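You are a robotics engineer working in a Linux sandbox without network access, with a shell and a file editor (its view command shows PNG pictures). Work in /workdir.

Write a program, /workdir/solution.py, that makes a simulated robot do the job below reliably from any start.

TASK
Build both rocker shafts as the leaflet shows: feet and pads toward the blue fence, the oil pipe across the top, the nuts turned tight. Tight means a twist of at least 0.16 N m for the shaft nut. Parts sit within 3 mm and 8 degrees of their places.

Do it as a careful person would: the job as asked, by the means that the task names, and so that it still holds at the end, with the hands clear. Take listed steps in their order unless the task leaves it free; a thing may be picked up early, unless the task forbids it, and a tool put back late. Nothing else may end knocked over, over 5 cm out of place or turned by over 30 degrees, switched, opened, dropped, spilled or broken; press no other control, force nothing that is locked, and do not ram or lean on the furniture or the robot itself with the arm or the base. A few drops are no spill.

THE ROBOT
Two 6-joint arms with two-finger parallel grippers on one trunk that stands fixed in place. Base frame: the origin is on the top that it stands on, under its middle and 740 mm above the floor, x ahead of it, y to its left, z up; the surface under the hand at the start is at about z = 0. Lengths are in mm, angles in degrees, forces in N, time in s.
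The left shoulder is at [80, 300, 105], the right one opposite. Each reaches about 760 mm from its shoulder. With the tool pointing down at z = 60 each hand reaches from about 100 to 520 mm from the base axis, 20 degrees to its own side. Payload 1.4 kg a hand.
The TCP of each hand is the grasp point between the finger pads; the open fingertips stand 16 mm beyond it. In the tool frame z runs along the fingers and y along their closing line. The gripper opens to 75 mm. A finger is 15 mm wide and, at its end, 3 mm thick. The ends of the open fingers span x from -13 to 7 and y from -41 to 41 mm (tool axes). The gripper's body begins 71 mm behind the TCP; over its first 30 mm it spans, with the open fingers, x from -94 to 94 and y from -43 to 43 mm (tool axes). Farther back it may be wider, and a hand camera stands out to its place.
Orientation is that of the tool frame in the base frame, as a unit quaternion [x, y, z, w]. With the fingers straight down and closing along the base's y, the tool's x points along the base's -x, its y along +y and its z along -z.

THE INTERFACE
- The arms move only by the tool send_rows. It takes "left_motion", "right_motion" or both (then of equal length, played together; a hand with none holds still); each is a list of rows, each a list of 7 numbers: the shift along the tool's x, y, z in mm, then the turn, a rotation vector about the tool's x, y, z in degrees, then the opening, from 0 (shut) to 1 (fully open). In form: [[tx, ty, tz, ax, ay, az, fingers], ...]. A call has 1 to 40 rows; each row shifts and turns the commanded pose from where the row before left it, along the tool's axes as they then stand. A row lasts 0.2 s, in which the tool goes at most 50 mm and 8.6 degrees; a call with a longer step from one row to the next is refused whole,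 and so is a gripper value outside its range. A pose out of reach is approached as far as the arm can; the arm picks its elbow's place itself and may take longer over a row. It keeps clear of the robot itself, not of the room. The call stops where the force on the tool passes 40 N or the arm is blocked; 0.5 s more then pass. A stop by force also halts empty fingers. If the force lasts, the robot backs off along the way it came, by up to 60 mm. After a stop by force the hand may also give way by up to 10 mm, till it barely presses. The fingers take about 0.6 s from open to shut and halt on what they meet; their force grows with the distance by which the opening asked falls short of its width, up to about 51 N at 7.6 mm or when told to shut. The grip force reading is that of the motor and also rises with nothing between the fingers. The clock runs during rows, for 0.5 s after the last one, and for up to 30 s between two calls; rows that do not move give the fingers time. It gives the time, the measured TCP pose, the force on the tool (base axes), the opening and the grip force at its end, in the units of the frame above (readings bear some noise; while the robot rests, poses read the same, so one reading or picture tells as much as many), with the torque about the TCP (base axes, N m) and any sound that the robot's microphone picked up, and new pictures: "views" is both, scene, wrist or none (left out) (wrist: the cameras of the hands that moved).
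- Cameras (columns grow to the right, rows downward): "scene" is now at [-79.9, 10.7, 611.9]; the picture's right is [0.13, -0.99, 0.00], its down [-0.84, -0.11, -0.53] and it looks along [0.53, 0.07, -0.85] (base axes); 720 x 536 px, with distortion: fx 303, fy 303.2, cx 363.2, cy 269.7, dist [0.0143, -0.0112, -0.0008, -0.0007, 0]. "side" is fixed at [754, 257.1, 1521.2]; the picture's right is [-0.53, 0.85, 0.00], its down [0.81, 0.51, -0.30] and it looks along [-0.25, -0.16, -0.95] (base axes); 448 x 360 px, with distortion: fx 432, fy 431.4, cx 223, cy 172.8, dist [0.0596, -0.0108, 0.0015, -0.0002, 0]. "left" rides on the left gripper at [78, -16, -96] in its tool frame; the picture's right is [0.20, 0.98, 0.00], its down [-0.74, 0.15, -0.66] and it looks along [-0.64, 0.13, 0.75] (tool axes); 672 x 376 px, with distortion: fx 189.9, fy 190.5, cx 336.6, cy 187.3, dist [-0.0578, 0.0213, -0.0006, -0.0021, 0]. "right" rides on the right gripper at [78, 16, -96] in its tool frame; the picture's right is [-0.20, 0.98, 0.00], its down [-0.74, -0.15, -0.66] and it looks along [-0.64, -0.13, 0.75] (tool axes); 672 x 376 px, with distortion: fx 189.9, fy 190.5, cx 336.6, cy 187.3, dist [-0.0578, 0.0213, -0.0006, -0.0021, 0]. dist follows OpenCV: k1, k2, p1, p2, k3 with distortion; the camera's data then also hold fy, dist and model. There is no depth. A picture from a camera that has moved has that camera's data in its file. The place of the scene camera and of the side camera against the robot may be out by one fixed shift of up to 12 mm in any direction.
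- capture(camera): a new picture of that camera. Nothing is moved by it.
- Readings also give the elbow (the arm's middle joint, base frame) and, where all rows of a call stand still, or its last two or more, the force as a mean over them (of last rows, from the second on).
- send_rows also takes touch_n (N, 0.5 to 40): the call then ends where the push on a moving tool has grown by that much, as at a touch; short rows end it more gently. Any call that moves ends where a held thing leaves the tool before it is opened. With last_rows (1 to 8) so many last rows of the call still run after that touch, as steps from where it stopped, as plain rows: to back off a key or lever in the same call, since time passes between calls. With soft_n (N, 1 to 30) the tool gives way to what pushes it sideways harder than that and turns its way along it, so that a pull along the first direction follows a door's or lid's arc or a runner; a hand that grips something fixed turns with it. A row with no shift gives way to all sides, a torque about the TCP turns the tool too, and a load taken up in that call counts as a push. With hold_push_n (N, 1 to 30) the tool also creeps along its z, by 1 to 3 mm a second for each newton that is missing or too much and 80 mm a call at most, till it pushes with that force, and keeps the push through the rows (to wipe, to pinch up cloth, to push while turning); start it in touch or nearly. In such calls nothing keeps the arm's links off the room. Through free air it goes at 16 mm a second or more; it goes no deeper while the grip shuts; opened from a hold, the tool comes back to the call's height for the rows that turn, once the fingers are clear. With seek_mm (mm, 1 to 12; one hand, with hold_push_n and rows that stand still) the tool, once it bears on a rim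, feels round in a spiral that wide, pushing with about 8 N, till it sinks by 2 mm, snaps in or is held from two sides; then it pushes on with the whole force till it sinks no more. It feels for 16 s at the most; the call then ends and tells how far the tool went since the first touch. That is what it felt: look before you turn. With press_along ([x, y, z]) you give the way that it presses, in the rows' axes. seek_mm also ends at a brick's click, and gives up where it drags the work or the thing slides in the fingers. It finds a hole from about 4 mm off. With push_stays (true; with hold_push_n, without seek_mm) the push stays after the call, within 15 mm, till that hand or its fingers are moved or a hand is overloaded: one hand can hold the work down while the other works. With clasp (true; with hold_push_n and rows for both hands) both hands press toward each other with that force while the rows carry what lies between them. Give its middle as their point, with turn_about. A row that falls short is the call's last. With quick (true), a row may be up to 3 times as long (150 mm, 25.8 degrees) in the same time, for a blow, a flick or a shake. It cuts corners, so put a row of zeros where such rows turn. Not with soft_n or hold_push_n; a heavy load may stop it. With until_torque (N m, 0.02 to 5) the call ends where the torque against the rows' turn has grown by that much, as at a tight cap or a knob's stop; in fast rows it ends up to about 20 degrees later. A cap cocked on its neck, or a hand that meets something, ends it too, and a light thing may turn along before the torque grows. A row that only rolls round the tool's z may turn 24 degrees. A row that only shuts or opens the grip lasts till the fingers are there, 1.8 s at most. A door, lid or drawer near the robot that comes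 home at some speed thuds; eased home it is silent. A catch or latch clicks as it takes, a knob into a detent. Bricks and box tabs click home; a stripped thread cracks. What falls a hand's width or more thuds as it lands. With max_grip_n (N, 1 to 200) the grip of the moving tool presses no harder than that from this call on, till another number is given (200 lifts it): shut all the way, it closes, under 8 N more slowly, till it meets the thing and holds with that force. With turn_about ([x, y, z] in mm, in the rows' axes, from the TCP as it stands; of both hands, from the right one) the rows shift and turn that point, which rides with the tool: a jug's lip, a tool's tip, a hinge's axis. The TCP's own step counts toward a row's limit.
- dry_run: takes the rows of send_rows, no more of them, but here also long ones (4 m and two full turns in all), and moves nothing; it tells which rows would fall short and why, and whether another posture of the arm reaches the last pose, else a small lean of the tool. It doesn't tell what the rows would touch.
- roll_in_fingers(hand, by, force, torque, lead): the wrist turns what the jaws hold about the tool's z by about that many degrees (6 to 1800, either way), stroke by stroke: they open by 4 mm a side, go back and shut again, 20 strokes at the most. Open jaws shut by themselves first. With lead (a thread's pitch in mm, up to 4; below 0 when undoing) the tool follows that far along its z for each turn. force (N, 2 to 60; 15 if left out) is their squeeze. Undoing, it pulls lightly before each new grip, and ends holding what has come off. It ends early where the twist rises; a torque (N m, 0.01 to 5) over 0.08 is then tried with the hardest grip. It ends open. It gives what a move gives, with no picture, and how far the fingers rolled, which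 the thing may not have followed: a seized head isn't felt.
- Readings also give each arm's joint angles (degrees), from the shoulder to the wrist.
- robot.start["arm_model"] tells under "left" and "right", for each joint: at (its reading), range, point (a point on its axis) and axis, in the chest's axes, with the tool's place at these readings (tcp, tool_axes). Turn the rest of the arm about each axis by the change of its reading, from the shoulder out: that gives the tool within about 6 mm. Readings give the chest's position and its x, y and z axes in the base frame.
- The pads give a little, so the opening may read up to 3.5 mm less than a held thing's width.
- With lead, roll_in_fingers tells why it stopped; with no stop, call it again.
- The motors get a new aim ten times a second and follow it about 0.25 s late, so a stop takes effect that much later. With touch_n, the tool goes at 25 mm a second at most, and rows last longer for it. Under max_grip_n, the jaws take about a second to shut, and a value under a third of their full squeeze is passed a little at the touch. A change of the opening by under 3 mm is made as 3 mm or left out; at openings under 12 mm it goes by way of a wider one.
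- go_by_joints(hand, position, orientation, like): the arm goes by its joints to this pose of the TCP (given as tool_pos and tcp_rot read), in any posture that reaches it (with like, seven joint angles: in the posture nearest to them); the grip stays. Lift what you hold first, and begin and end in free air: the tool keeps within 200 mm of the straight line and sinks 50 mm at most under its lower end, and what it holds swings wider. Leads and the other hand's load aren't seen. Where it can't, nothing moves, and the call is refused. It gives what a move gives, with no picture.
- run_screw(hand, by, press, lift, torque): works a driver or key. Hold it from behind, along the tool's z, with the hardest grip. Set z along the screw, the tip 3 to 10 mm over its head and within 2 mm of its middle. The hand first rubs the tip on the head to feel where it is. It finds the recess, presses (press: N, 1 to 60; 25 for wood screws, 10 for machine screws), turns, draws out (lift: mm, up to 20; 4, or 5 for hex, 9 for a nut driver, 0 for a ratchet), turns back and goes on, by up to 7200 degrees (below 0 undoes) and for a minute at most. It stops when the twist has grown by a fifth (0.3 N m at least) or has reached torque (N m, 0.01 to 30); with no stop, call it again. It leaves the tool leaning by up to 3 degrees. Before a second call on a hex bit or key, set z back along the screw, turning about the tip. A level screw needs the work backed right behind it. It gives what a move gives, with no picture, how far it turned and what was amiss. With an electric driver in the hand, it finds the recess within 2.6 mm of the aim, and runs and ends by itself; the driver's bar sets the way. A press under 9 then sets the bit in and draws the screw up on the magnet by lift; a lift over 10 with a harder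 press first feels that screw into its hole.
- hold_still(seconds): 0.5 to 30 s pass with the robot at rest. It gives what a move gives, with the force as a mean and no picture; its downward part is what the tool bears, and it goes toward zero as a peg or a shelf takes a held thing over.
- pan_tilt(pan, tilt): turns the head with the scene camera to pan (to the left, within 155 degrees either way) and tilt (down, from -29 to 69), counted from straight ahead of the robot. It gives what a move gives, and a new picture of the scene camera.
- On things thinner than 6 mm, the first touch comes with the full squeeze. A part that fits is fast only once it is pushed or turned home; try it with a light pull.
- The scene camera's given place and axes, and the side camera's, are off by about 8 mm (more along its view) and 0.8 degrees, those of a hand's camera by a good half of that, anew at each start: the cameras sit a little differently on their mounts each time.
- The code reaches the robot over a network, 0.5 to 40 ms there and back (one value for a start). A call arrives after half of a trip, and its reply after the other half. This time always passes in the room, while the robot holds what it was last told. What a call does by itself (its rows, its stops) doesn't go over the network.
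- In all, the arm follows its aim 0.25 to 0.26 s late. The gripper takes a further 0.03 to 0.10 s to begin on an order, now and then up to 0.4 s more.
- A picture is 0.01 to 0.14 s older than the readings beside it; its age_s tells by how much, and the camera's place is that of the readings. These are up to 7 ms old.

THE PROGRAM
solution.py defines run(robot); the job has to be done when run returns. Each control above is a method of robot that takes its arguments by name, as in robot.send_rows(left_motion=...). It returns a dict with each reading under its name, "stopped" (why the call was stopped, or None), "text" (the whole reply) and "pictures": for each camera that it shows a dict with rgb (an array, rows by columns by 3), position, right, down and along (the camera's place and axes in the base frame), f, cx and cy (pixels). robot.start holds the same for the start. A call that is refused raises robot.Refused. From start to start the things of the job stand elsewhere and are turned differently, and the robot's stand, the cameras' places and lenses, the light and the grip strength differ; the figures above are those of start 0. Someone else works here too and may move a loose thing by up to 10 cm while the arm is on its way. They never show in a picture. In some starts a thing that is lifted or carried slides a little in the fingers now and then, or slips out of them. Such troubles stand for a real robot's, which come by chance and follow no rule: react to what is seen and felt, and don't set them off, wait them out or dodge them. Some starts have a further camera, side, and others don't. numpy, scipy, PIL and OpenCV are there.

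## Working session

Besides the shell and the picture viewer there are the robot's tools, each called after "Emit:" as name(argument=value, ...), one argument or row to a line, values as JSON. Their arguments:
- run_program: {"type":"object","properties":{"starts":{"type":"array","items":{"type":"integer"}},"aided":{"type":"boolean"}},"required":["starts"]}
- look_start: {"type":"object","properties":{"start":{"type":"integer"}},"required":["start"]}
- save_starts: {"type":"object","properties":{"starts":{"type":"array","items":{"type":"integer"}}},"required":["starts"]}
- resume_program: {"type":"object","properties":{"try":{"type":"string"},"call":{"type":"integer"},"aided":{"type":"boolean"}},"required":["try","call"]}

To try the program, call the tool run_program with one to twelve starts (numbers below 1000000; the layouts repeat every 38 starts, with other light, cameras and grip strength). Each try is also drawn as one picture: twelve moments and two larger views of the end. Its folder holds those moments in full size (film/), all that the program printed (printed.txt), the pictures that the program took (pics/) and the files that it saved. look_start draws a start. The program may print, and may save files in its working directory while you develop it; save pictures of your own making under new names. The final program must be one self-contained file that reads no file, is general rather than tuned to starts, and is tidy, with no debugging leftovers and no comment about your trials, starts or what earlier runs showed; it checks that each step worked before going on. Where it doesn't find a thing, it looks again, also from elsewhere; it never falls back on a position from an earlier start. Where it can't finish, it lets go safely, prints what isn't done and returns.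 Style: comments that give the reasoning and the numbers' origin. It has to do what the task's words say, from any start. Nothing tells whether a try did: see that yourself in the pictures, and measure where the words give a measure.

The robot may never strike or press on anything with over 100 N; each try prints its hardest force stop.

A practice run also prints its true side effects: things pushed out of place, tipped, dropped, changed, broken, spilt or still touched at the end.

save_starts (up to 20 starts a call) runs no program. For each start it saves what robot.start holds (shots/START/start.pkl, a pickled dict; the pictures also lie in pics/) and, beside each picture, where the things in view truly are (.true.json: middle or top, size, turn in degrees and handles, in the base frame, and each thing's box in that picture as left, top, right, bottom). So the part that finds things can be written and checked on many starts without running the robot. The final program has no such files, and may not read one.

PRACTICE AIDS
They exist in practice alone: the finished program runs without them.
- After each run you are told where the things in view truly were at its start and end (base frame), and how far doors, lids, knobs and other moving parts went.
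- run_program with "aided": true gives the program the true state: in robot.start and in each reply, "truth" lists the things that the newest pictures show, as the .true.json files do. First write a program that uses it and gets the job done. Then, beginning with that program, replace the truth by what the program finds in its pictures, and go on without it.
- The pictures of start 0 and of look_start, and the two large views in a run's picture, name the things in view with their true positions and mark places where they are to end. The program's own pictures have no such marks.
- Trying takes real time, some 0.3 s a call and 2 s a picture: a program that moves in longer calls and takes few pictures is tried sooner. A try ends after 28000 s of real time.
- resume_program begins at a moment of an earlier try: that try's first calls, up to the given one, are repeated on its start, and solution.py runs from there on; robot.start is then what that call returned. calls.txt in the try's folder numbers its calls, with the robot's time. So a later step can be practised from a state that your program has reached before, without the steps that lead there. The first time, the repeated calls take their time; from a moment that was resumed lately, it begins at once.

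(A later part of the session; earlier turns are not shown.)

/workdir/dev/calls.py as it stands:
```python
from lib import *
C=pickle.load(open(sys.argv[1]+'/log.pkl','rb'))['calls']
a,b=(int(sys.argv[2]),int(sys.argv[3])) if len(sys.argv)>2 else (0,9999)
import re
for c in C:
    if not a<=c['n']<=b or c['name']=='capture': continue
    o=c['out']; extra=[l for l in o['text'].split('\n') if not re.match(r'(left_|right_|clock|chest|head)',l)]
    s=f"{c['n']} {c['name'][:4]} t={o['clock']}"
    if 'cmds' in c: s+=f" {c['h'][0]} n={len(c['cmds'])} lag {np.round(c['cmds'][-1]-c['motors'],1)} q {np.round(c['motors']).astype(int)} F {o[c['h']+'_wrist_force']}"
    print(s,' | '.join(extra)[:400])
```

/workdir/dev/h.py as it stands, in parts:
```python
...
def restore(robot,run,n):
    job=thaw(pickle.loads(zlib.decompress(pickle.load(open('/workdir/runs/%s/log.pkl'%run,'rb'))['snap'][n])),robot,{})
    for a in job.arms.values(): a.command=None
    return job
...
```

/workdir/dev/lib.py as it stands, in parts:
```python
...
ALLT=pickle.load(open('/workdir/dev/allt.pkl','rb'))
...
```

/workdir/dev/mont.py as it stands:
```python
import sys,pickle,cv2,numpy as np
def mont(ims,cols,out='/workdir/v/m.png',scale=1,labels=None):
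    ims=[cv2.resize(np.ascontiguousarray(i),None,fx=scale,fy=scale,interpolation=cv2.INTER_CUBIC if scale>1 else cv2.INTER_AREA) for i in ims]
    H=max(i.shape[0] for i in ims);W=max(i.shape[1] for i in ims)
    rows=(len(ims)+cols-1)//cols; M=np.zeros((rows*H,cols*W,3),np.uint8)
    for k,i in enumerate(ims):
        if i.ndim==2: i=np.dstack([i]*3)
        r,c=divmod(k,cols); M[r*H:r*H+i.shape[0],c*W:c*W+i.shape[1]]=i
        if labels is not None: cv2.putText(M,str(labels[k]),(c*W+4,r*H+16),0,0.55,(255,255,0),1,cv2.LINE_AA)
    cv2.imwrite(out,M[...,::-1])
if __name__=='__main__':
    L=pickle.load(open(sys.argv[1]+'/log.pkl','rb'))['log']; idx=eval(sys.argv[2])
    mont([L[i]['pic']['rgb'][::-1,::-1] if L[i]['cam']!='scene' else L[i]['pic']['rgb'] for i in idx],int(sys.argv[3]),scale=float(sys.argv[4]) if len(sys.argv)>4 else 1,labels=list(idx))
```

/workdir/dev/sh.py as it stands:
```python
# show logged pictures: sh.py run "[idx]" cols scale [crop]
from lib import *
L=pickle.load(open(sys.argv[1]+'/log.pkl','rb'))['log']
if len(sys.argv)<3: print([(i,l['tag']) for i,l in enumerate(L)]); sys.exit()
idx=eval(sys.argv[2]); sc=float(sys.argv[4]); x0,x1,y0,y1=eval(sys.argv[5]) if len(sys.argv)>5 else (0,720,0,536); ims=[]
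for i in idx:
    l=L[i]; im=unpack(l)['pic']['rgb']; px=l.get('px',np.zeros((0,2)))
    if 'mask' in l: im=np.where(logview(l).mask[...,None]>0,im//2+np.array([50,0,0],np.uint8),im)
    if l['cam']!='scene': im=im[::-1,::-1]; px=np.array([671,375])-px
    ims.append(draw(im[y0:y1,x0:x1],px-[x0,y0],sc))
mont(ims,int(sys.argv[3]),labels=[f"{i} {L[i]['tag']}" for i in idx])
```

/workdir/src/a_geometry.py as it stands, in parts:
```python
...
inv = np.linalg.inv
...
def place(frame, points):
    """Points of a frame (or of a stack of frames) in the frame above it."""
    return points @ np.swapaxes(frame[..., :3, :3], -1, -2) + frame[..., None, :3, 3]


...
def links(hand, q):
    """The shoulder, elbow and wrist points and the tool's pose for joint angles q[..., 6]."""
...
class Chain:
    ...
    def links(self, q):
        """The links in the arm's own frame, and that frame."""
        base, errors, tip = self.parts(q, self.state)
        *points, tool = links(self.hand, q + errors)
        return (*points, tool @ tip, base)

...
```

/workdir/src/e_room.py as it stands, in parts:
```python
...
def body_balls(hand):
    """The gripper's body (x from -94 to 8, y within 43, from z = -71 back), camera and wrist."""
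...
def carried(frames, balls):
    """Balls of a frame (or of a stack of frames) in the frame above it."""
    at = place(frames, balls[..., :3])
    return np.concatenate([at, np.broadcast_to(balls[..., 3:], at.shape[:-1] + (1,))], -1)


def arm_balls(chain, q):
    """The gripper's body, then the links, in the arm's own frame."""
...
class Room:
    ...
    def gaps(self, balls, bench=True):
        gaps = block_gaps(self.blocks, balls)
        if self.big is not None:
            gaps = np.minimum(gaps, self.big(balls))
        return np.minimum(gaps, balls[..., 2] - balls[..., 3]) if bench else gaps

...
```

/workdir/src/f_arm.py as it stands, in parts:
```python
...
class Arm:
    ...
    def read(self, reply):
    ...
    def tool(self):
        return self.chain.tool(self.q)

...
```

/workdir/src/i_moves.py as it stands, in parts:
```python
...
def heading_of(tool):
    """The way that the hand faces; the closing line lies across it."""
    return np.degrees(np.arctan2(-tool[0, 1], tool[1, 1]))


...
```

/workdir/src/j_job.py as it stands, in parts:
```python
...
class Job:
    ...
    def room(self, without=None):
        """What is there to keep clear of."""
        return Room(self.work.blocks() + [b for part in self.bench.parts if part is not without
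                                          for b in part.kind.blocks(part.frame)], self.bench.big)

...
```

View /workdir/v/m.png

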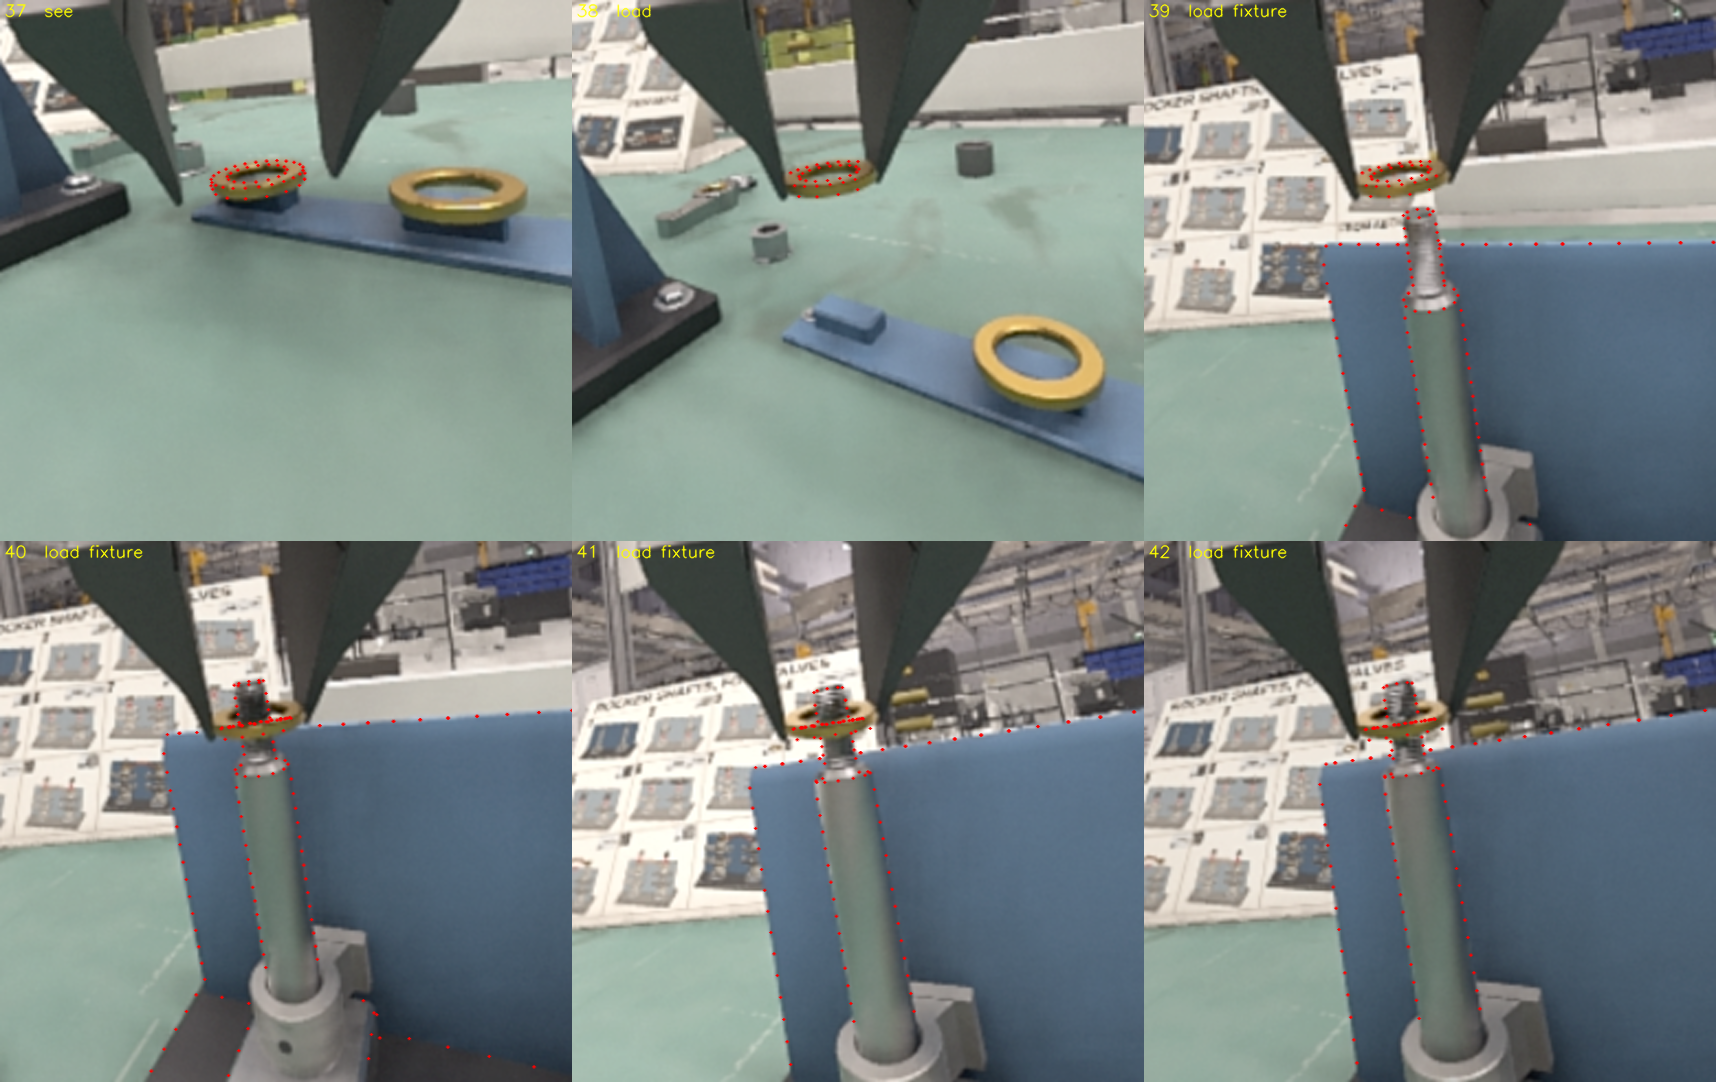

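```bash
cd /workdir; grep -v "found\|  fixture\|lookout\|survey\| down " runs/022_start2/notes.txt | cut -c1-150 | sed -n 1,175p
```

```text
  13 p4   find 0.73 [364.6  97.1]
  13 p4   calibrate left 31
  24 p9   calibrate right 26
  56 p20  SNAP 56 0 clock [144.5]
  56 p20  plan pedestal direct -inf ideal 18.98
  56 p20    chosen 12.37 right [ 378.3 -278.8] pitch 10 heading -0.00 to [146.4 115.4] 165.26 drop None
  59 p21    see pedestal [ 1.3  0.1  1.9  0.1  0.3 -0.1 -2.5  1.9  0.6] 0.66 colour 0.00
  62 p22    see pedestal [ 0.4  0.1  0.8  0.   0.1 -0.  -0.3  0.  -0. ] 0.56 colour 0.14
  63 p22    grasp off [ 0.6 -0.4 -0.4  0.1  0.1 -0.4] gap 45.60
  65 p23    load [ 0.3  0.2 -0.3 -0.  -0.1  0.4] 0.53 wide [ 0.6  0.1 -0.5 -0.  -0.2  0.5] 0.54
  70 p23  plan pedestal direct 18.98 ideal 18.98
  70 p23    chosen 18.98 left [144.8 113. ] pitch 25 heading 90.00 to [365.2 162.1] -90.51 drop 42.10
  76 p24    see pedestal [ 0.1  0.   0.1  0.   0.1 -0.  -0.3  0.3  0.1] 0.73 colour 0.00
  78 p25    see pedestal [ 0.2 -0.1 -0.   0.   0.   0.  -0.1  0.3  0.1] 0.71 colour 0.00
  79 p25    grasp off [-0.3 -0.  -1.8  0.2 -0.   0.1] gap 33.00
  81 p26    load [ 1.  -0.2 -0.3 -0.1  0.   1.1] 0.77 wide [ 1.7 -0.1 -0.7 -0.1 -0.1  1.2] 0.77
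  83 p27    load [ 0.2 -0.2 -0.2 -0.1  0.   0.9] 0.69 wide [ 0.7 -0.2 -0.5 -0.4  0.6  1.6] 0.69
  88 p28    load [-0.2  0.  -0.1 -0.1 -0.   0.3] 0.77 wide [-0.5  0.   0.1 -0.3 -0.   0.2] 0.77
  93 p28    entry [  0.2   1.1 126.3   0.3  -0.2   0.4] [ 5.1 -2.7  2.1]
 101 p29    seated pedestal 40.00 [-0.6  0.1  0.5  0.1] 0.80 63 colour 0.00
 101 p29  SNAP 101 1 clock [245.6]
 101 p29  plan pedestal direct 17.48 ideal 18.48
 101 p29    chosen 17.48 right [195.8 -50.6] pitch 35 heading 95.00 to [364.1  32.1] -90.51 drop 34.10
 107 p30    see pedestal [ 0.3 -0.   0.5 -0.   0.1  0.  -1.   0.9 -0.5] 0.69 colour 0.00
 110 p31    see pedestal [ 0.2  0.1  0.   0.  -0.  -0.   0.2  0.3  0.3] 0.66 colour 0.00
 111 p31    grasp off [-0.2  0.5 -0.5 -0.  -0.1  0.2] gap 32.80
 113 p32    load [ 0.9 -0.  -0.2  0.1  0.6 -0.3] 0.67 wide [ 2.9  0.  -3.2 -0.1 15.2  3.9] 0.66
 115 p33    load [ 0.2  0.  -0.   0.1  0.8 -0.3] 0.66 wide [ 1.1 -0.  -2.6  0.  14.5 -0. ] 0.61
 119 p34    load [-0.2  0.  -0.   0.   0.  -0.2] 0.65 wide [ 0.   0.1 -2.6 -0.2 13.2  3.6] 0.66
 122 p34    entry [ -2.5  -1.  123.6   0.   -0.1   0.6] [ 2.4 -0.5  1.9]
 130 p35    seated pedestal 40.00 [0.2 0.1 0.2 0.4] 0.81 64 colour 0.00
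 130 p35  SNAP 130 2 clock [309.2]
 130 p35  plan washer direct 20.98 ideal 21.48
 130 p35    chosen 20.98 left [ 451.7 -142.6] pitch 40 heading -0.00 to [365.2 162.1] -45.51 drop 16.10
 136 p36    see washer [-0.9 -0.1 -1.   0.  -0.1 -0.   2.7  1.4  0. ] 0.86 colour 0.00
 139 p37    see washer [ 0.3  0.2  0.  -0.   0.   0.   0.6 -0.4  0. ] 0.85 colour 0.30
 144 p37    grasp off [ 1.3 -2.2  1.6  1.4  0.2  2.8] gap 38.40
 144 p37  TROUBLE the fingers missed the washer
 164 p43  plan washer direct 20.98 ideal 21.48
 164 p43    chosen 20.98 left [ 445.2 -149.4] pitch 40 heading -0.00 to [365.2 162.1] -45.51 drop 16.10
 169 p44    see washer [-0.7 -0.1 -0.8  0.  -0.1 -0.  -1.5  0.6  0. ] 0.58 colour 0.00
 172 p45    see washer [ 0.9  0.1  0.2  0.   0.  -0.   1.5 -0.1  0. ] 0.57 colour 0.00
 174 p45    grasp off [ 0.5  5.1  0.1 -0.1  0.3  1.5] gap 28.60
 176 p46    load [-0.9  0.1 -6.  -0.1  0.4  0. ] 0.41 wide [ 1.3 -0.2 -7.8  0.1 -4.8  0.2] 0.48
 176 p46  TROUBLE the washer doesn't sit in the fingers as it should
 200 p52    seated washer 62.00 [ 0.  -1.4 -1.2 -0. ] 0.49 19 colour 0.75
 202 p53    seated washer 62.00 [-0.4 -1.7 -2.6 -0. ] 0.46 19 colour 0.79
 232 p67  plan washer direct 17.36 ideal 21.48
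 232 p67    chosen 17.36 right [ 450.9 -268.8] pitch 45 heading -0.00 to [365.2 162.1] 29.49 drop 12.10
 235 p68    see washer [-0.4 -0.  -0.5  0.   0.1 -0.   3.3  0.2  0. ] 0.82 colour 0.00
 237 p69    see washer [ 0.5  0.   0.1 -0.  -0.   0.   1.  -0.   0. ] 0.77 colour 0.30
 242 p69    grasp off [ 0.8 -0.5  1.   0.2 -0.4  0. ] gap 30.80
 244 p70    load [-0.   0.1  1.3  0.   2.1 -0. ] 0.80 wide [-1.4 -0.  -0.5  0.  10.5 -0.2] 0.82
 246 p71    load [-0.1  0.  -0.4 -0.   0.7  0. ] 0.79 wide [-2.3 -0.  -1.8 -0.1  7.8  0.3] 0.84
 252 p72    load [-0.1 -0.  -1.3 -0.   1.2  0. ] 0.80 wide [-1.1 -0.  -1.5 -0.1  2.9  0.1] 0.81
 257 p72    entry [  2.6   3.1 132.6   0.4  -1.1   0.4] [5.  6.2 1.5]
 265 p73    seated washer 62.00 [-0.2 -0.3 -0.2 -0. ] 0.85 17 colour 0.00
 265 p73  SNAP 265 3 clock [659.0]
 293 p87  plan washer direct 21.98 ideal 20.98
 293 p87    chosen 21.98 right [ 451.7 -205.9] pitch 30 heading -0.00 to [364.1  32.1] 14.49 drop 28.10
 296 p88    see washer [-0.2 -0.  -0.3  0.  -0.  -0.   0.7  0.4  0. ] 0.84 colour 0.00
 299 p89    see washer [ 0.   0.  -0.3  0.   0.  -0.   0.7 -0.2  0. ] 0.83 colour 0.00
 301 p89    grasp off [-0.7  0.8 -1.3 -0.2 -0.3 -0. ] gap 30.80
 303 p90    load [ 0.7 -0.1 -0.6  0.1  1.5 -0. ] 0.81 wide [ 2.1 -0.2 -1.3  0.3  1.4 -0.1] 0.82
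 305 p91    load [ 0.3 -0.  -0.2  0.   0.9 -0. ] 0.77 wide [ 1.9 -0.1 -1.   0.3  1.2 -0.1] 0.77
 310 p92    load [ 0.2  0.   0.4  0.1 -1.   0. ] 0.65 wide [-1.6 -0.1 -4.  -0.  16.1  0.1] 0.56
 314 p92    entry [  1.3   2.5 127.9   0.6  -0.9   0.3] [5.9 5.9 2.7]
 321 p93    seated washer 62.00 [-0.2 -0.5 -0.7 -0. ] 0.87 19 colour 0.00
 321 p93  SNAP 321 4 clock [786.1]
 321 p93  plan inlet rocker direct -inf ideal 20.48
 321 p93    chosen 11.27 left [199.3 306.8] pitch 5 heading 180.00 to [169.4 -34.9] -175.14 drop None
 326 p94    see inlet rocker [ 0.  -0.   0.5  0.   0.1  0.  -0.2 -0.  -0.2] 0.83 colour 0.00
 330 p95    see inlet rocker [ 0.  -0.   0.4  0.   0.  -0.   0.1  0.  -0.3] 0.71 colour 0.00
 331 p95    grasp off [-0.2 -0.1  0.3 -0.2  0.1 -0.1] gap 33.20
 333 p96    load [-0.  -0.1 -0.4 -0.1 -0.6  0.1] 0.76 wide [ 0.1 -0.1 -0.5 -0.2 -0.7  0. ] 0.76
 338 p96  plan inlet rocker direct 18.98 ideal 20.48
 338 p96    chosen 18.98 left [168.5 -31.3] pitch 35 heading 25.00 to [365.2 162.1] -90.51 drop 24.10
 341 p97    see inlet rocker [ 0.2 -0.   0.2  0.1  0.  -0.  -0.4 -1.   0.2] 0.69 colour 0.00
 344 p98    see inlet rocker [-0.1  0.  -0.1  0.  -0.  -0.   0.  -0.1 -0.4] 0.63 colour 0.25
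 349 p98    grasp off [-1.8  0.2 -2.3 -0.1 -0.3  0.3] gap 33.20
 351 p99    load [ 0.9 -0.5 -0.3  0.1  0.4  0.3] 0.73 wide [ 1.3 -0.4 -0.5  0.1  0.2  0.1] 0.73
 353 p100   load [-0.1 -0.2  0.2  0.  -0.4 -0.2] 0.69 wide [-0.3 -0.2  0.3  0.1 -0.4 -0.2] 0.70
 359 p101   load [-0.2 -0.1  0.   0.1 -0.2 -0.1] 0.67 wide [-0.3 -0.1  0.1  0.4 -0.2  0.1] 0.67
 362 p101   entry [ -1.   -0.4 125.   -0.7  -0.3   0.4] [ 6.4 -1.6  0.7]
 370 p102   seated inlet rocker 66.00 [-0.4 -0.2  0.7  0.5] 0.75 66 colour 0.16
 370 p102 SNAP 370 5 clock [874.7]
 370 p102 plan exhaust rocker direct 18.98 ideal 22.98
 370 p102   chosen 18.98 left [262.1 440.3] pitch 35 heading 25.00 to [364.1  32.1] -90.51 drop 24.10
 373 p103   see exhaust rocker [-0.1  0.  -0.1  0.   0.  -0.   0.7 -0.2  0.2] 0.82 colour 0.00
 375 p104   see exhaust rocker [ 0.  -0.  -0.2 -0.   0.  -0.   0.3  0.3 -0.3] 0.77 colour 0.00
 376 p104   grasp off [-0.6 -0.5 -1.2  0.  -0.3 -0.2] gap 33.20
 378 p105   load [ 0.3 -0.1  0.2 -0.1 -0.6 -2.5] 0.72 wide [ 0.7 -0.1  0.1 -0.3 -0.7 -2.9] 0.72
 380 p106   load [ 0.2 -0.1 -0.1 -0.1  0.1 -0.1] 0.70 wide [ 0.2 -0.1 -0.  -0.7  0.2 -0.2] 0.69
 385 p107   load [ 0.2 -0.1  0.2 -0.  -0.5  0.8] 0.66 wide [-0.1 -0.1  0.2 -0.3 -0.3  0.3] 0.65
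 390 p107   entry [ -2.4   1.9 123.8  -0.    0.1   0.4] [ 6.  -5.4  0.5]
 398 p108   seated exhaust rocker 66.00 [-0.5  0.1  0.7 12.2] 0.72 67 colour 0.00
 398 p108 SNAP 398 6 clock [922.8]
 398 p108 plan sleeve direct 30.50 ideal 29.50
 398 p108   chosen 30.50 left [ 291.6 -175.3] pitch 25 heading -0.00 to [365.2 162.1] -15.51 drop 0.00
 401 p109   see sleeve [-0.  -0.  -0.1 -0.   0.   0.   1.7  0.8  0. ] 0.80 colour 0.00
 404 p110   see sleeve [ 0.   0.   0.  -0.  -0.   0.   0.1 -0.1  0. ] 0.82 colour 0.00
 405 p110   grasp off [-1.2 -0.5 -2.  -0.1 -0.3  0.1] gap 26.40
 407 p111   load [ 0.1 -0.1  0.1 -0.1  1.3  0. ] 0.82 wide [-0.1 -0.2  0.3 -0.1  3.4  0.1] 0.83
 409 p112   load [-0.2 -0.   0.4 -0.   0.7  0. ] 0.83 wide [-0.7 -0.1  0.7 -0.1  1.4  0.1] 0.83
 413 p113   load [-0.  -0.   0.  -0.   0.8  0. ] 0.75 wide [-0.6 -0.1  0.3 -0.1  2.   0. ] 0.75
 414 p113   entry [  1.8   0.  131.7  -0.   -1.    0.4] [ 4.6 -3.5  4.6]
 421 p114   seated sleeve 82.00 [0.3 0.2 0.5 0. ] 0.58 29 colour 0.00
 421 p114 SNAP 421 7 clock [961.1]
 421 p114 plan sleeve direct 28.00 ideal 28.00
 421 p114   chosen 28.00 right [ 513.7 -316.7] pitch 30 heading -0.00 to [364.1  32.1] 29.49 drop 0.00
 426 p115   see sleeve [-0.3 -0.  -0.5  0.  -0.  -0.   1.3 -1.9  0. ] 0.77 colour 0.00
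 432 p116   see sleeve [ 0.3  0.   0.  -0.  -0.   0.   1.1 -0.1  0. ] 0.75 colour 0.00
 436 p116   grasp off [-1.6 -0.4 -1.1 -0.2 -0.1  0.2] gap 26.40
 438 p117   load [-0.8 -0.1  0.9 -0.   2.6  0. ] 0.82 wide [-1.7  0.   1.3 -0.1  3.5  0.1] 0.83
 440 p118   load [-0.   0.  -0.4  0.   1.5 -0. ] 0.78 wide [-0.3  0.1 -0.3  0.2  2.8 -0.2] 0.79
 444 p119   load [-0.4  0.   0.6 -0.   0.2  0. ] 0.72 wide [-2.4  0.2  1.3 -0.1  1.6  0.1] 0.71
 449 p119   entry [ -0.2   2.5 136.8   0.3  -1.4   0.5] [3.9 3.8 5.5]
 455 p120   seated sleeve 82.00 [ 0.2 -0.5 -0.5 -0. ] 0.63 29 colour 0.00
 455 p120 SNAP 455 8 clock [1015.2]
 455 p120 plan inlet rocker direct -inf ideal 28.00
 455 p120   chosen 19.43 left [437.5 320.7] pitch 25 heading 167.50 to [ 186.8 -131.3] -165.81 drop None
 460 p121   see inlet rocker [ 0.2 -0.   0.4  0.   0.1 -0.  -0.4  0.7 -0.1] 0.75 colour 0.00
 463 p122   see inlet rocker [-0.   0.   0.1  0.   0.  -0.   0.4  0.2 -0.1] 0.72 colour 0.00
 464 p122   grasp off [-0.1 -0.3 -0.4  0.  -0.   0.1] gap 32.80
 466 p123   load [ 0.5 -0.4  2.1 -0.1  0.2  0.2] 0.80 wide [ 0.6 -0.3  2.1 -0.3  0.1  0.2] 0.80
 471 p123 plan inlet rocker direct 26.50 ideal 28.00
 471 p123   chosen 26.50 left [ 185.  -127.8] pitch 30 heading 25.00 to [365.2 162.1] -90.51 drop 0.00
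 474 p124   see inlet rocker [ 0.5 -0.   0.8  0.1  0.1 -0.  -0.4 -0.9  1.3] 0.72 colour 0.00
 479 p125   see inlet rocker [ 0.1  0.1 -0.   0.  -0.  -0.   0.7 -0.  -0.4] 0.66 colour 0.25
 483 p125   grasp off [-1.1  0.5  0.2  0.1 -0.7 -0.1] gap 33.20
 485 p126   load [ 0.3 -0.4 -0.1  0.1  0.1  0.1] 0.71 wide [ 0.5 -0.3 -0.2  0.2  0.1  0.1] 0.70
 487 p127   load [-0.4 -0.1  0.4  0.  -0.4  0. ] 0.72 wide [-0.9 -0.2  0.7  0.1 -0.3  0.2] 0.72
 491 p128   load [-0.5 -0.   0.3  0.  -0.2  0. ] 0.69 wide [-0.9 -0.1  0.5  0.3 -0.1  0.3] 0.70
 496 p128   entry [ -2.3   0.1 124.   -0.7  -0.2   0.7] [ 5.2 -1.7  0.3]
 502 p129   seated inlet rocker 106.00 [-0.4 -0.8 -0.3  0.7] 0.80 64 colour 0.00
 502 p129 SNAP 502 9 clock [1100.0]
 502 p129 plan exhaust rocker direct 26.50 ideal 28.00
 502 p129   chosen 26.50 left [367.7 561.4] pitch 30 heading 25.00 to [364.1  32.1] -90.51 drop 0.00
 505 p130   see exhaust rocker [ 0.  -0.   0.1  0.   0.1 -0.  -1.3 -1.2 -0.1] 0.83 colour 0.00
 509 p131   see exhaust rocker [-0.  -0.1 -0.3  0.   0.  -0.   0.2  0.5 -0.1] 0.73 colour 0.00
 510 p131   grasp off [ 1.1 -1.3  0.1  0.2  0.7 -0.3] gap 33.20
 512 p132   load [ 0.6 -0.1 -0.2  0.1 -0.6 -0.6] 0.73 wide [ 0.9 -0.1 -0.4  0.3 -0.8 -0.7] 0.73
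 514 p133   load [ 0.3 -0.1  0.   0.   0.1  0.1] 0.71 wide [ 0.1 -0.1  0.1  0.1  0.  -0.1] 0.71
 520 p134   load [ 0.  -0.1 -0.   0.  -0.7 -0. ] 0.72 wide [ 0.1 -0.2 -0.   0.1 -0.9 -0.1] 0.73
 525 p134   entry [ -1.4   1.8 123.3  -0.5   0.1   0.6] [ 5.  -3.6  1.1]
 531 p135   seated exhaust rocker 106.00 [-0.3 -0.5 -0.2  1.1] 0.68 69 colour 0.00
 531 p135 SNAP 531 10 clock [1151.1]
 559 p149 plan washer direct 21.50 ideal 29.50
 559 p149   chosen 21.50 left [452.9 -82.2] pitch 30 heading -0.00 to [365.2 162.1] -60.51 drop 0.00
 562 p150   see washer [-0.2 -0.  -0.3 -0.  -0.   0.   0.   0.7  0. ] 0.88 colour 0.00
 568 p151   see washer [-0.7 -0.1 -0.4 -0.  -0.   0.  -2.   1.2 -0. ] 0.38 colour 1.18
 568 p151 TROUBLE the washer isn't where it was
 589 p157   seated washer 122.00 [-0.1 -0.4 -0.7 -0. ] 0.21 19 colour 0.74
 591 p158   seated washer 122.00 [-0.7 -0.8 -1.9 -0. ] 0.33 20 colour 0.79
 623 p172 plan washer direct 22.66 ideal 29.50
 623 p172   chosen 22.66 left [460.5 -63.9] pitch 25 heading -0.00 to [365.2 162.1] -45.51 drop 0.00
 626 p173   see washer [-0.1  0.  -0.2  0.  -0.   0.  -1.6 -1.6  0. ] 0.46 colour 0.00
 626 p173 TROUBLE the washer isn't where it was
 647 p179   seated washer 122.00 [ 0.1 -0.9 -1.9 -0. ] 0.40 20 colour 0.81
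 649 p180   seated washer 122.00 [-0.1  0.3  0.3  0. ] 0.38 20 colour 0.71
 679 p194 plan washer direct 20.45 ideal 29.50
 679 p194   chosen 20.45 right [454.1 -65.4] pitch 40 heading -0.00 to [365.2 162.1] 59.49 drop 0.00
 682 p195   see washer [ -0.5  -0.   -0.2  -0.   -0.   -0.  -20.2  -0.2   0. ] 0.37 colour 0.89
 682 p195 TROUBLE the washer isn't where it was
 702 p201   seated washer 122.00 [ 0.7 -1.6 -2.2 -0. ] 0.56 19 colour 0.83
 704 p202   seated washer 122.00 [-0.2 -0.5 -0.8 -0. ] 0.25 19 colour 0.81
 739 p216 plan washer direct 23.54 ideal 29.50
 739 p216   chosen 23.54 left [462.6 -65.5] pitch 25 heading -0.00 to [365.2 162.1] -45.51 drop 0.00
 742 p217   see washer [-0.   0.   0.1 -0.   0.   0.  -4.3 -2.5 -0. ] 0.49 colour 0.45
 742 p217 TROUBLE the washer isn't where it was
 763 p223   seated washer 122.00 [-0.8 -1.3 -2.5 -0. ] 0.59 19 colour 0.83
 765 p224   seated washer 122.00 [ 0.7 -1.4 -1.8 -0. ] 0.51 19 colour 0.83
 797 p238 plan washer direct 23.64 ideal 29.50
 797 p238   chosen 23.64 left [468.3 -58.2] pitch 25 heading -0.00 to [365.2 162.1] -45.51 drop 0.00
 800 p239   see washer [-0.1  0.  -0.2 -0.  -0.   0.   3.4 -4.   0. ] 0.49 colour 0.30
```

```bash
cd /workdir/dev; export OMP_NUM_THREADS=1; python calls.py ../runs/022_start2 135 145 | cut -c1-110;  python calls.py ../runs/022_start2 561 568 | cut -c1-110; python sh.py ../runs/022_start2 "[36,37,44,150,151,173]" 3 2.2 "(220,480,130,376)"; python - <<'E'
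from lib import *
print(ALLT[2] if not isinstance(ALLT[2],dict) else ALLT[2].keys())
E
```

```text
135 send t=329.3 l n=2 lag [-0.3  0.7  1.2  0.2 -0.2  0.8] q [-48  48  56  39  -2  -6] F [-2.7, 4.0, 0.1] left
137 send t=332.0 l n=10 lag [ 0.5  1.   1.8 -1.7  0.6  0.6] q [-48  50  62  31  -2  -5] F [-0.5, -1.2, 2.4] le
138 send t=333.1 l n=3 lag [ 0.4  0.8  1.5 -1.6 -0.7  0.5] q [-48  49  64  30  -2  -5] F [1.4, -1.6, 3.1] left
140 send t=334.3 l n=3 lag [ 0.3  1.4 -1.2  0.6 -0.2  0.4] q [-48  50  63  30  -2  -5] F [-7.0, 6.1, -0.6] lef
141 send t=335.4 l n=3 lag [ 0.2  1.8 -1.3  1.   0.4  0.3] q [-48  50  63  30  -2  -5] F [-5.1, 5.0, 0.2] left
142 send t=336.5 l n=3 lag [ 0.2  1.4 -0.7  0.6  0.4  0.2] q [-48  50  63  30  -2  -5] F [-6.3, 6.2, -1.3] lef
143 send t=337.7 l n=3 lag [ 0.2  1.1 -0.5  0.3  0.3  0.3] q [-48  50  63  30  -2  -6] F [-3.3, 3.4, 0.3] left
144 send t=343.4 l n=2 lag [ 0.2  1.2 -0.3  0.2 -1.3 -2.6] q [-48  50  63  30   0  -3] F [0.7, 1.8, 2.5] left 
145 go_b t=344.1 
561 send t=1242.0 l n=2 lag [ 5.5  0.4  1.1 -1.9  2.6  0.7] q [-49  49  49  55  -9 -16] F [-6.6, 7.4, -2.6] le
563 send t=1245.5 l n=14 lag [ 5.6  0.9  2.2 -1.9  2.5  0.5] q [-49  48  60  45  -9 -16] F [-1.0, -1.0, 3.7] l
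564 send t=1246.6 l n=3 lag [ 8.1  1.3  3.3 -2.7 -1.7  1. ] q [-47  48  61  45  -3 -16] F [-1.9, -8.0, 7.7] le
565 send t=1247.7 l n=3 lag [ 9.2  1.9  2.7 -2.1 -5.9  2.2] q [-45  47  63  44  -3 -17] F [-7.8, -5.8, 7.5] le
566 send t=1248.8 l n=3 lag [ 7.1  1.6  0.4  0.1 -5.7  2.4] q [-42  48  60  44  -7 -16] F [-9.5, 2.7, 0.4] lef
567 send t=1250.6 l n=3 lag [ 3.   0.6  1.9 -0.8  5.9 -0.5] q [-48  49  61  44 -13 -13] F [-3.0, 9.7, 2.1] lef
[{'name': 'shaft pedestal', 'centre': [302.0, -296.0, 11.0], 'size': [46.0, 46.0, 22.0], 'yaw': -113.0, 'tilt': 0, 'foot_top_z': [0.0, 22.0]}, {'name': 'thrust washer', 'centre': [450.0, -77.0, 14.0], 'size': [32.0, 32.0, 4.0], 'yaw': -90.0, 'tilt': 0, 'foot_top_z': [12.0, 16.0]}, {'name': 'inlet rocker', 'centre': [440.0, 323.0, 8.0], 'size': [104.0, 38.0, 16.0], 'yaw': -178.0, 'tilt': 0, 'foot_top_z': [0.0, 16.0], 'box': [344, 108, 385, 184]}, {'name': 'spacer sleeve', 'centre': [290.0, -173.0, 12.0], 'size': [28.0, 28.0, 24.0], 'yaw': 61.0, 'tilt': 0, 'foot_top_z': [0.0, 24.0]}, {'name': 'inlet rocker', 'centre': [200.0, 313.0, 8.0], 'size': [104.0, 38.0, 16.0], 'yaw': -136.0, 'tilt': 0, 'foot_top_z': [0.0, 16.0]}, {'name': 'thrust washer', 'centre': [450.0, -139.0, 14.0], 'size': [32.0, 32.0, 4.0], 'yaw': -90.0, 'tilt': 0, 'foot_top_z': [12.0, 16.0]}, {'name': 'shaft pedestal', 'centre': [383.0, -270.0, 11.0], 'size': [46.0, 46.0, 22.0], 'yaw': -56.0, 'tilt': 0, 'foot_top_z': [0.0, 22.0]}, {'name': 'shaft pedestal', 'centre': [194.0, -43.0, 11.0], 'size': [46.0, 46.0, 22.0], 'yaw': -10.0, 'tilt': 0, 'foot_top_z': [0.0, 22.0]}, {'name': 'thrust washer', 'centre': [450.0, -201.0, 14.0], 'size': [32.0, 32.0, 4.0], 'yaw': -90.0, 'tilt': 0, 'foot_top_z': [12.0, 16.0], 'box': [-686, -45, -560, -11]}, {'name': 'exhaust rocker', 'centre':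 [253.0, 445.0, 8.0], 'size': [96.0, 38.0, 16.0], 'yaw': -44.0, 'tilt': 0, 'foot_top_z': [0.0, 16.0], 'box': [517, -238, 855, 20]}, {'name': 'spacer sleeve', 'centre': [513.0, -313.0, 12.0], 'size': [28.0, 28.0, 24.0], 'yaw': 132.0, 'tilt': 0, 'foot_top_z': [0.0, 24.0]}, {'name': 'exhaust rocker', 'centre': [357.0, 559.0, 8.0], 'size': [96.0, 38.0, 16.0], 'yaw': 70.0, 'tilt': 0, 'foot_top_z': [0.0, 16.0], 'box': [553, 79, 637, 147]}, {'name': 'thrust washer', 'centre': [450.0, -263.0, 14.0], 'size': [32.0, 32.0, 4.0], 'yaw': -90.0, 'tilt': 0, 'foot_top_z': [12.0, 16.0]}, {'name': 'shaft pedestal', 'centre': [552.0, 52.0, 11.0], 'size': [46.0, 46.0, 22.0], 'yaw': 132.0, 'tilt': 0, 'foot_top_z': [0.0, 22.0]}, {'name': 'oil pipe', 'centre': [216.0, 142.0, 12.0], 'size': [158.0, 28.0, 24.0], 'yaw': 130.0, 'tilt': 0, 'foot_top_z': [0.0, 25.0]}, {'name': 'shaft nut', 'centre': [540.0, 221.0, 8.0], 'size': [23.0, 23.0, 15.0], 'yaw': 177.0, 'tilt': 0, 'foot_top_z': [0.0, 15.0]}]
```

View /workdir/v/m.png

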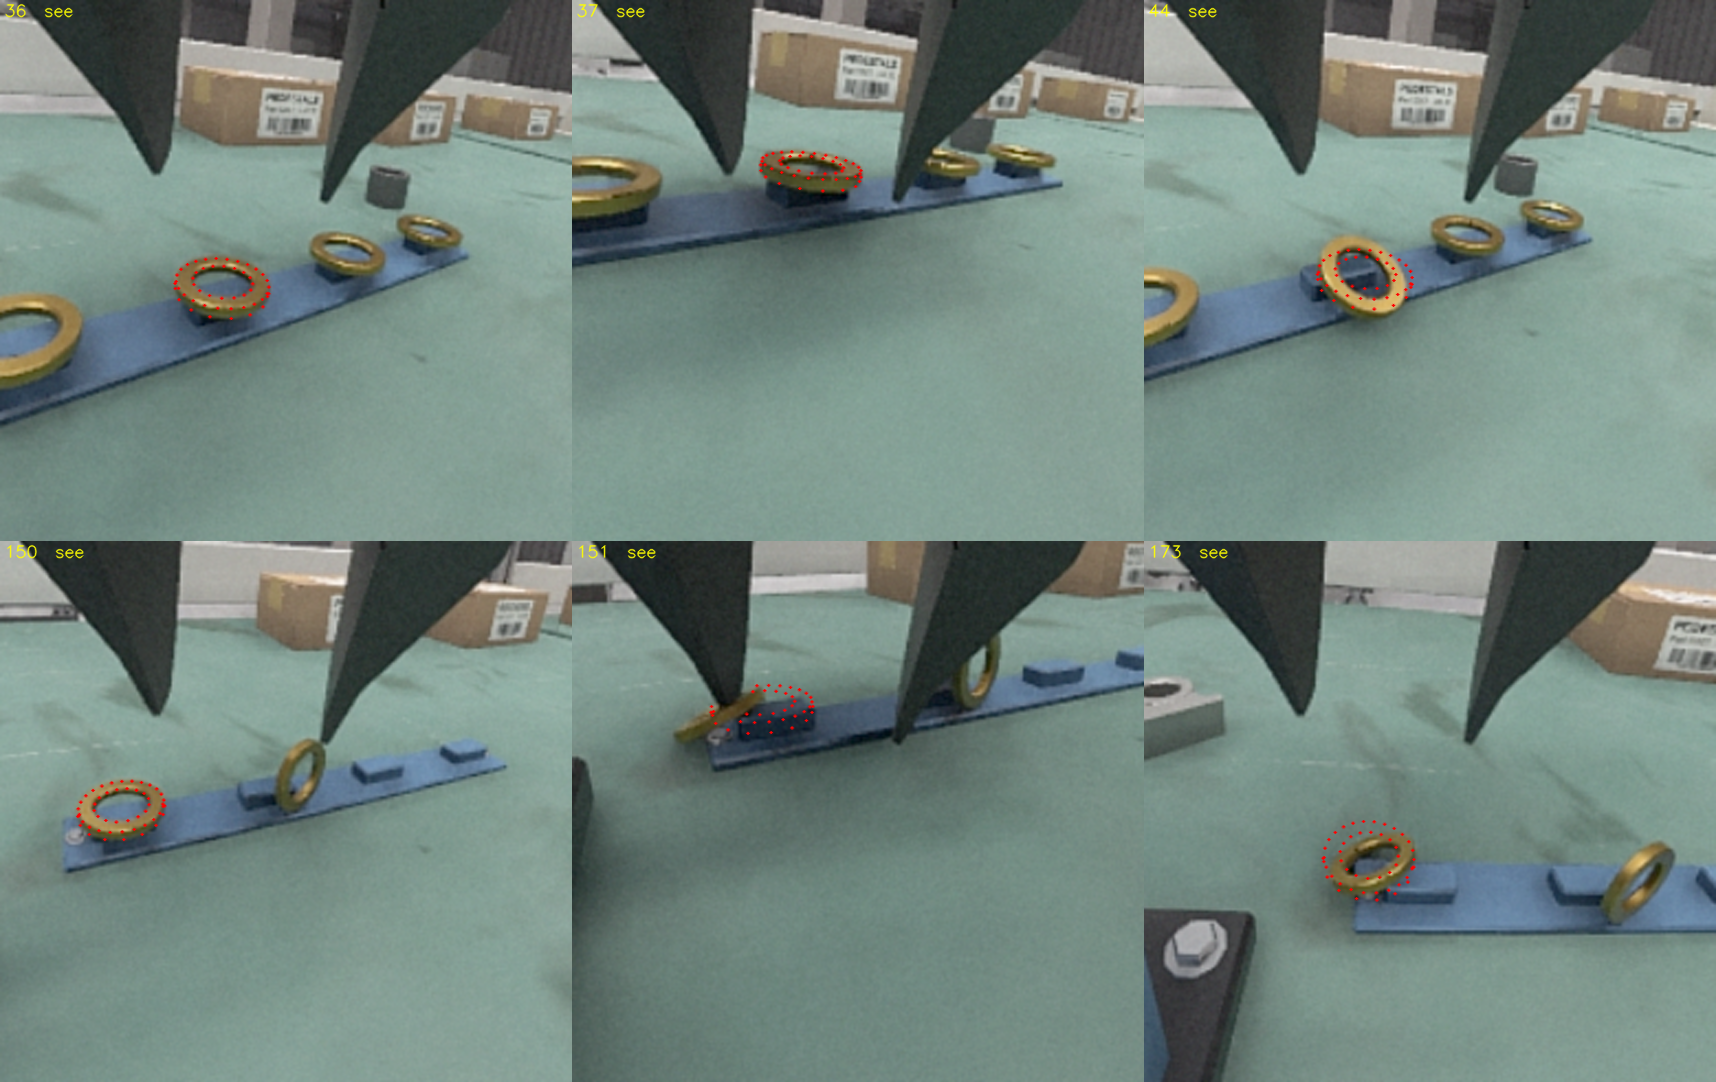

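```bash
cd /workdir/dev; export OMP_NUM_THREADS=1; python calls.py ../runs/022_start2 556 562 | cut -c1-130; cat > t16.py <<'E'
exec(open("/workdir/dev/lib.py").read())
exec(open('/workdir/dev/h.py').read())
D=pickle.load(open('../runs/022_start2/log.pkl','rb'))
job=restore(None,'022_start2',531); a=job.arms['left']; room=job.room()
c=[c for c in D['calls'] if c['n']==560][0]
for cmd in list(c['cmds'][::3])+[c['motors']]:
    q=cmd[None]; sh,el,wr,pv,tool,base=a.chain.links(q); every=carried(base,arm_balls(a.chain,q))[0]; g=room.gaps(every)
    print(cmd.round(),a.chain.tool(cmd)[:3,3].round(),'heading',heading_of(a.chain.tool(cmd)).round(),'min',g.min().round(),g.argmin(),every[g.argmin()].round(), place(inv(job.work.fixture),every[g.argmin()][None,:3]).round())
print(body_balls('left')[24:])
E
python t16.py; python sh.py ../runs/022_start2 "[149,150,151]" 2 1.2
```

```text
556 send t=1227.4 l n=30 lag [ 5.1  3.8  0.5 -2.  -0.   1. ] q [ 51 -26 134  73  -5 -77] F [1.6, -1.3, 2.1] left joints allow a tu
558 send t=1235.0 l n=26 lag [ 5.6 -1.5  0.5 -0.8  2.2  2.7] q [-77  -5 116  71  -3 -57] F [0.1, 4.2, -2.9] left joints allow a tu
560 send t=1240.9 l n=18 lag [ 5.6  0.3  1.1 -2.1  2.8  0.8] q [-49  49  49  55  -9 -16] F [-6.3, 7.0, -2.2] left joints allow a t
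561 send t=1242.0 l n=2 lag [ 5.5  0.4  1.1 -1.9  2.6  0.7] q [-49  49  49  55  -9 -16] F [-6.6, 7.4, -2.6] left joints allow a tu
[-73.  -6. 113.  72.  -6. -56.] [101.  65. 110.] heading -20.0 min 99.0 0 [154.  13. 204.  14.] [[  86. -210.  204.]]
[-62.  -1. 100.  72. -15. -51.] [199.  46. 149.] heading -12.0 min 99.0 0 [238.   6. 254.  14.] [[  92. -125.  254.]]
[-59.  14.  79.  64. -12. -36.] [267. -46. 177.] heading -24.0 min 99.0 0 [286. -77. 291.  14.] [[175. -77. 291.]]
[-56.  29.  58.  55. -10. -21.] [ 348. -127.  200.] heading -37.0 min 99.0 23 [345. -49. 253.  10.] [[146. -18. 253.]]
[-48.  43.  53.  54.  -7. -17.] [ 427. -102.  108.] heading -32.0 min 21.0 23 [423. -31. 171.  10.] [[128.  60. 171.]]
[-44.  49.  51.  53.  -6. -15.] [458. -82.  66.] heading -30.0 min 5.0 27 [349. -37. 109.  21.] [[134. -14. 109.]]
[-49.  49.  49.  55.  -9. -16.] [ 422. -111.   72.] heading -34.0 min 23.0 23 [421. -46. 140.  10.] [[142.  58. 140.]]
[[ -44.5    0.  -122.    48. ]
 [ -44.5    0.  -150.    38. ]
 [ -44.5    0.  -175.    38. ]
 [  78.   -16.3  -96.9   21. ]
 [  18.    -3.8 -108.    13. ]
 [  38.    -7.9 -108.    13. ]
 [  58.   -12.1 -108.    13. ]]
```

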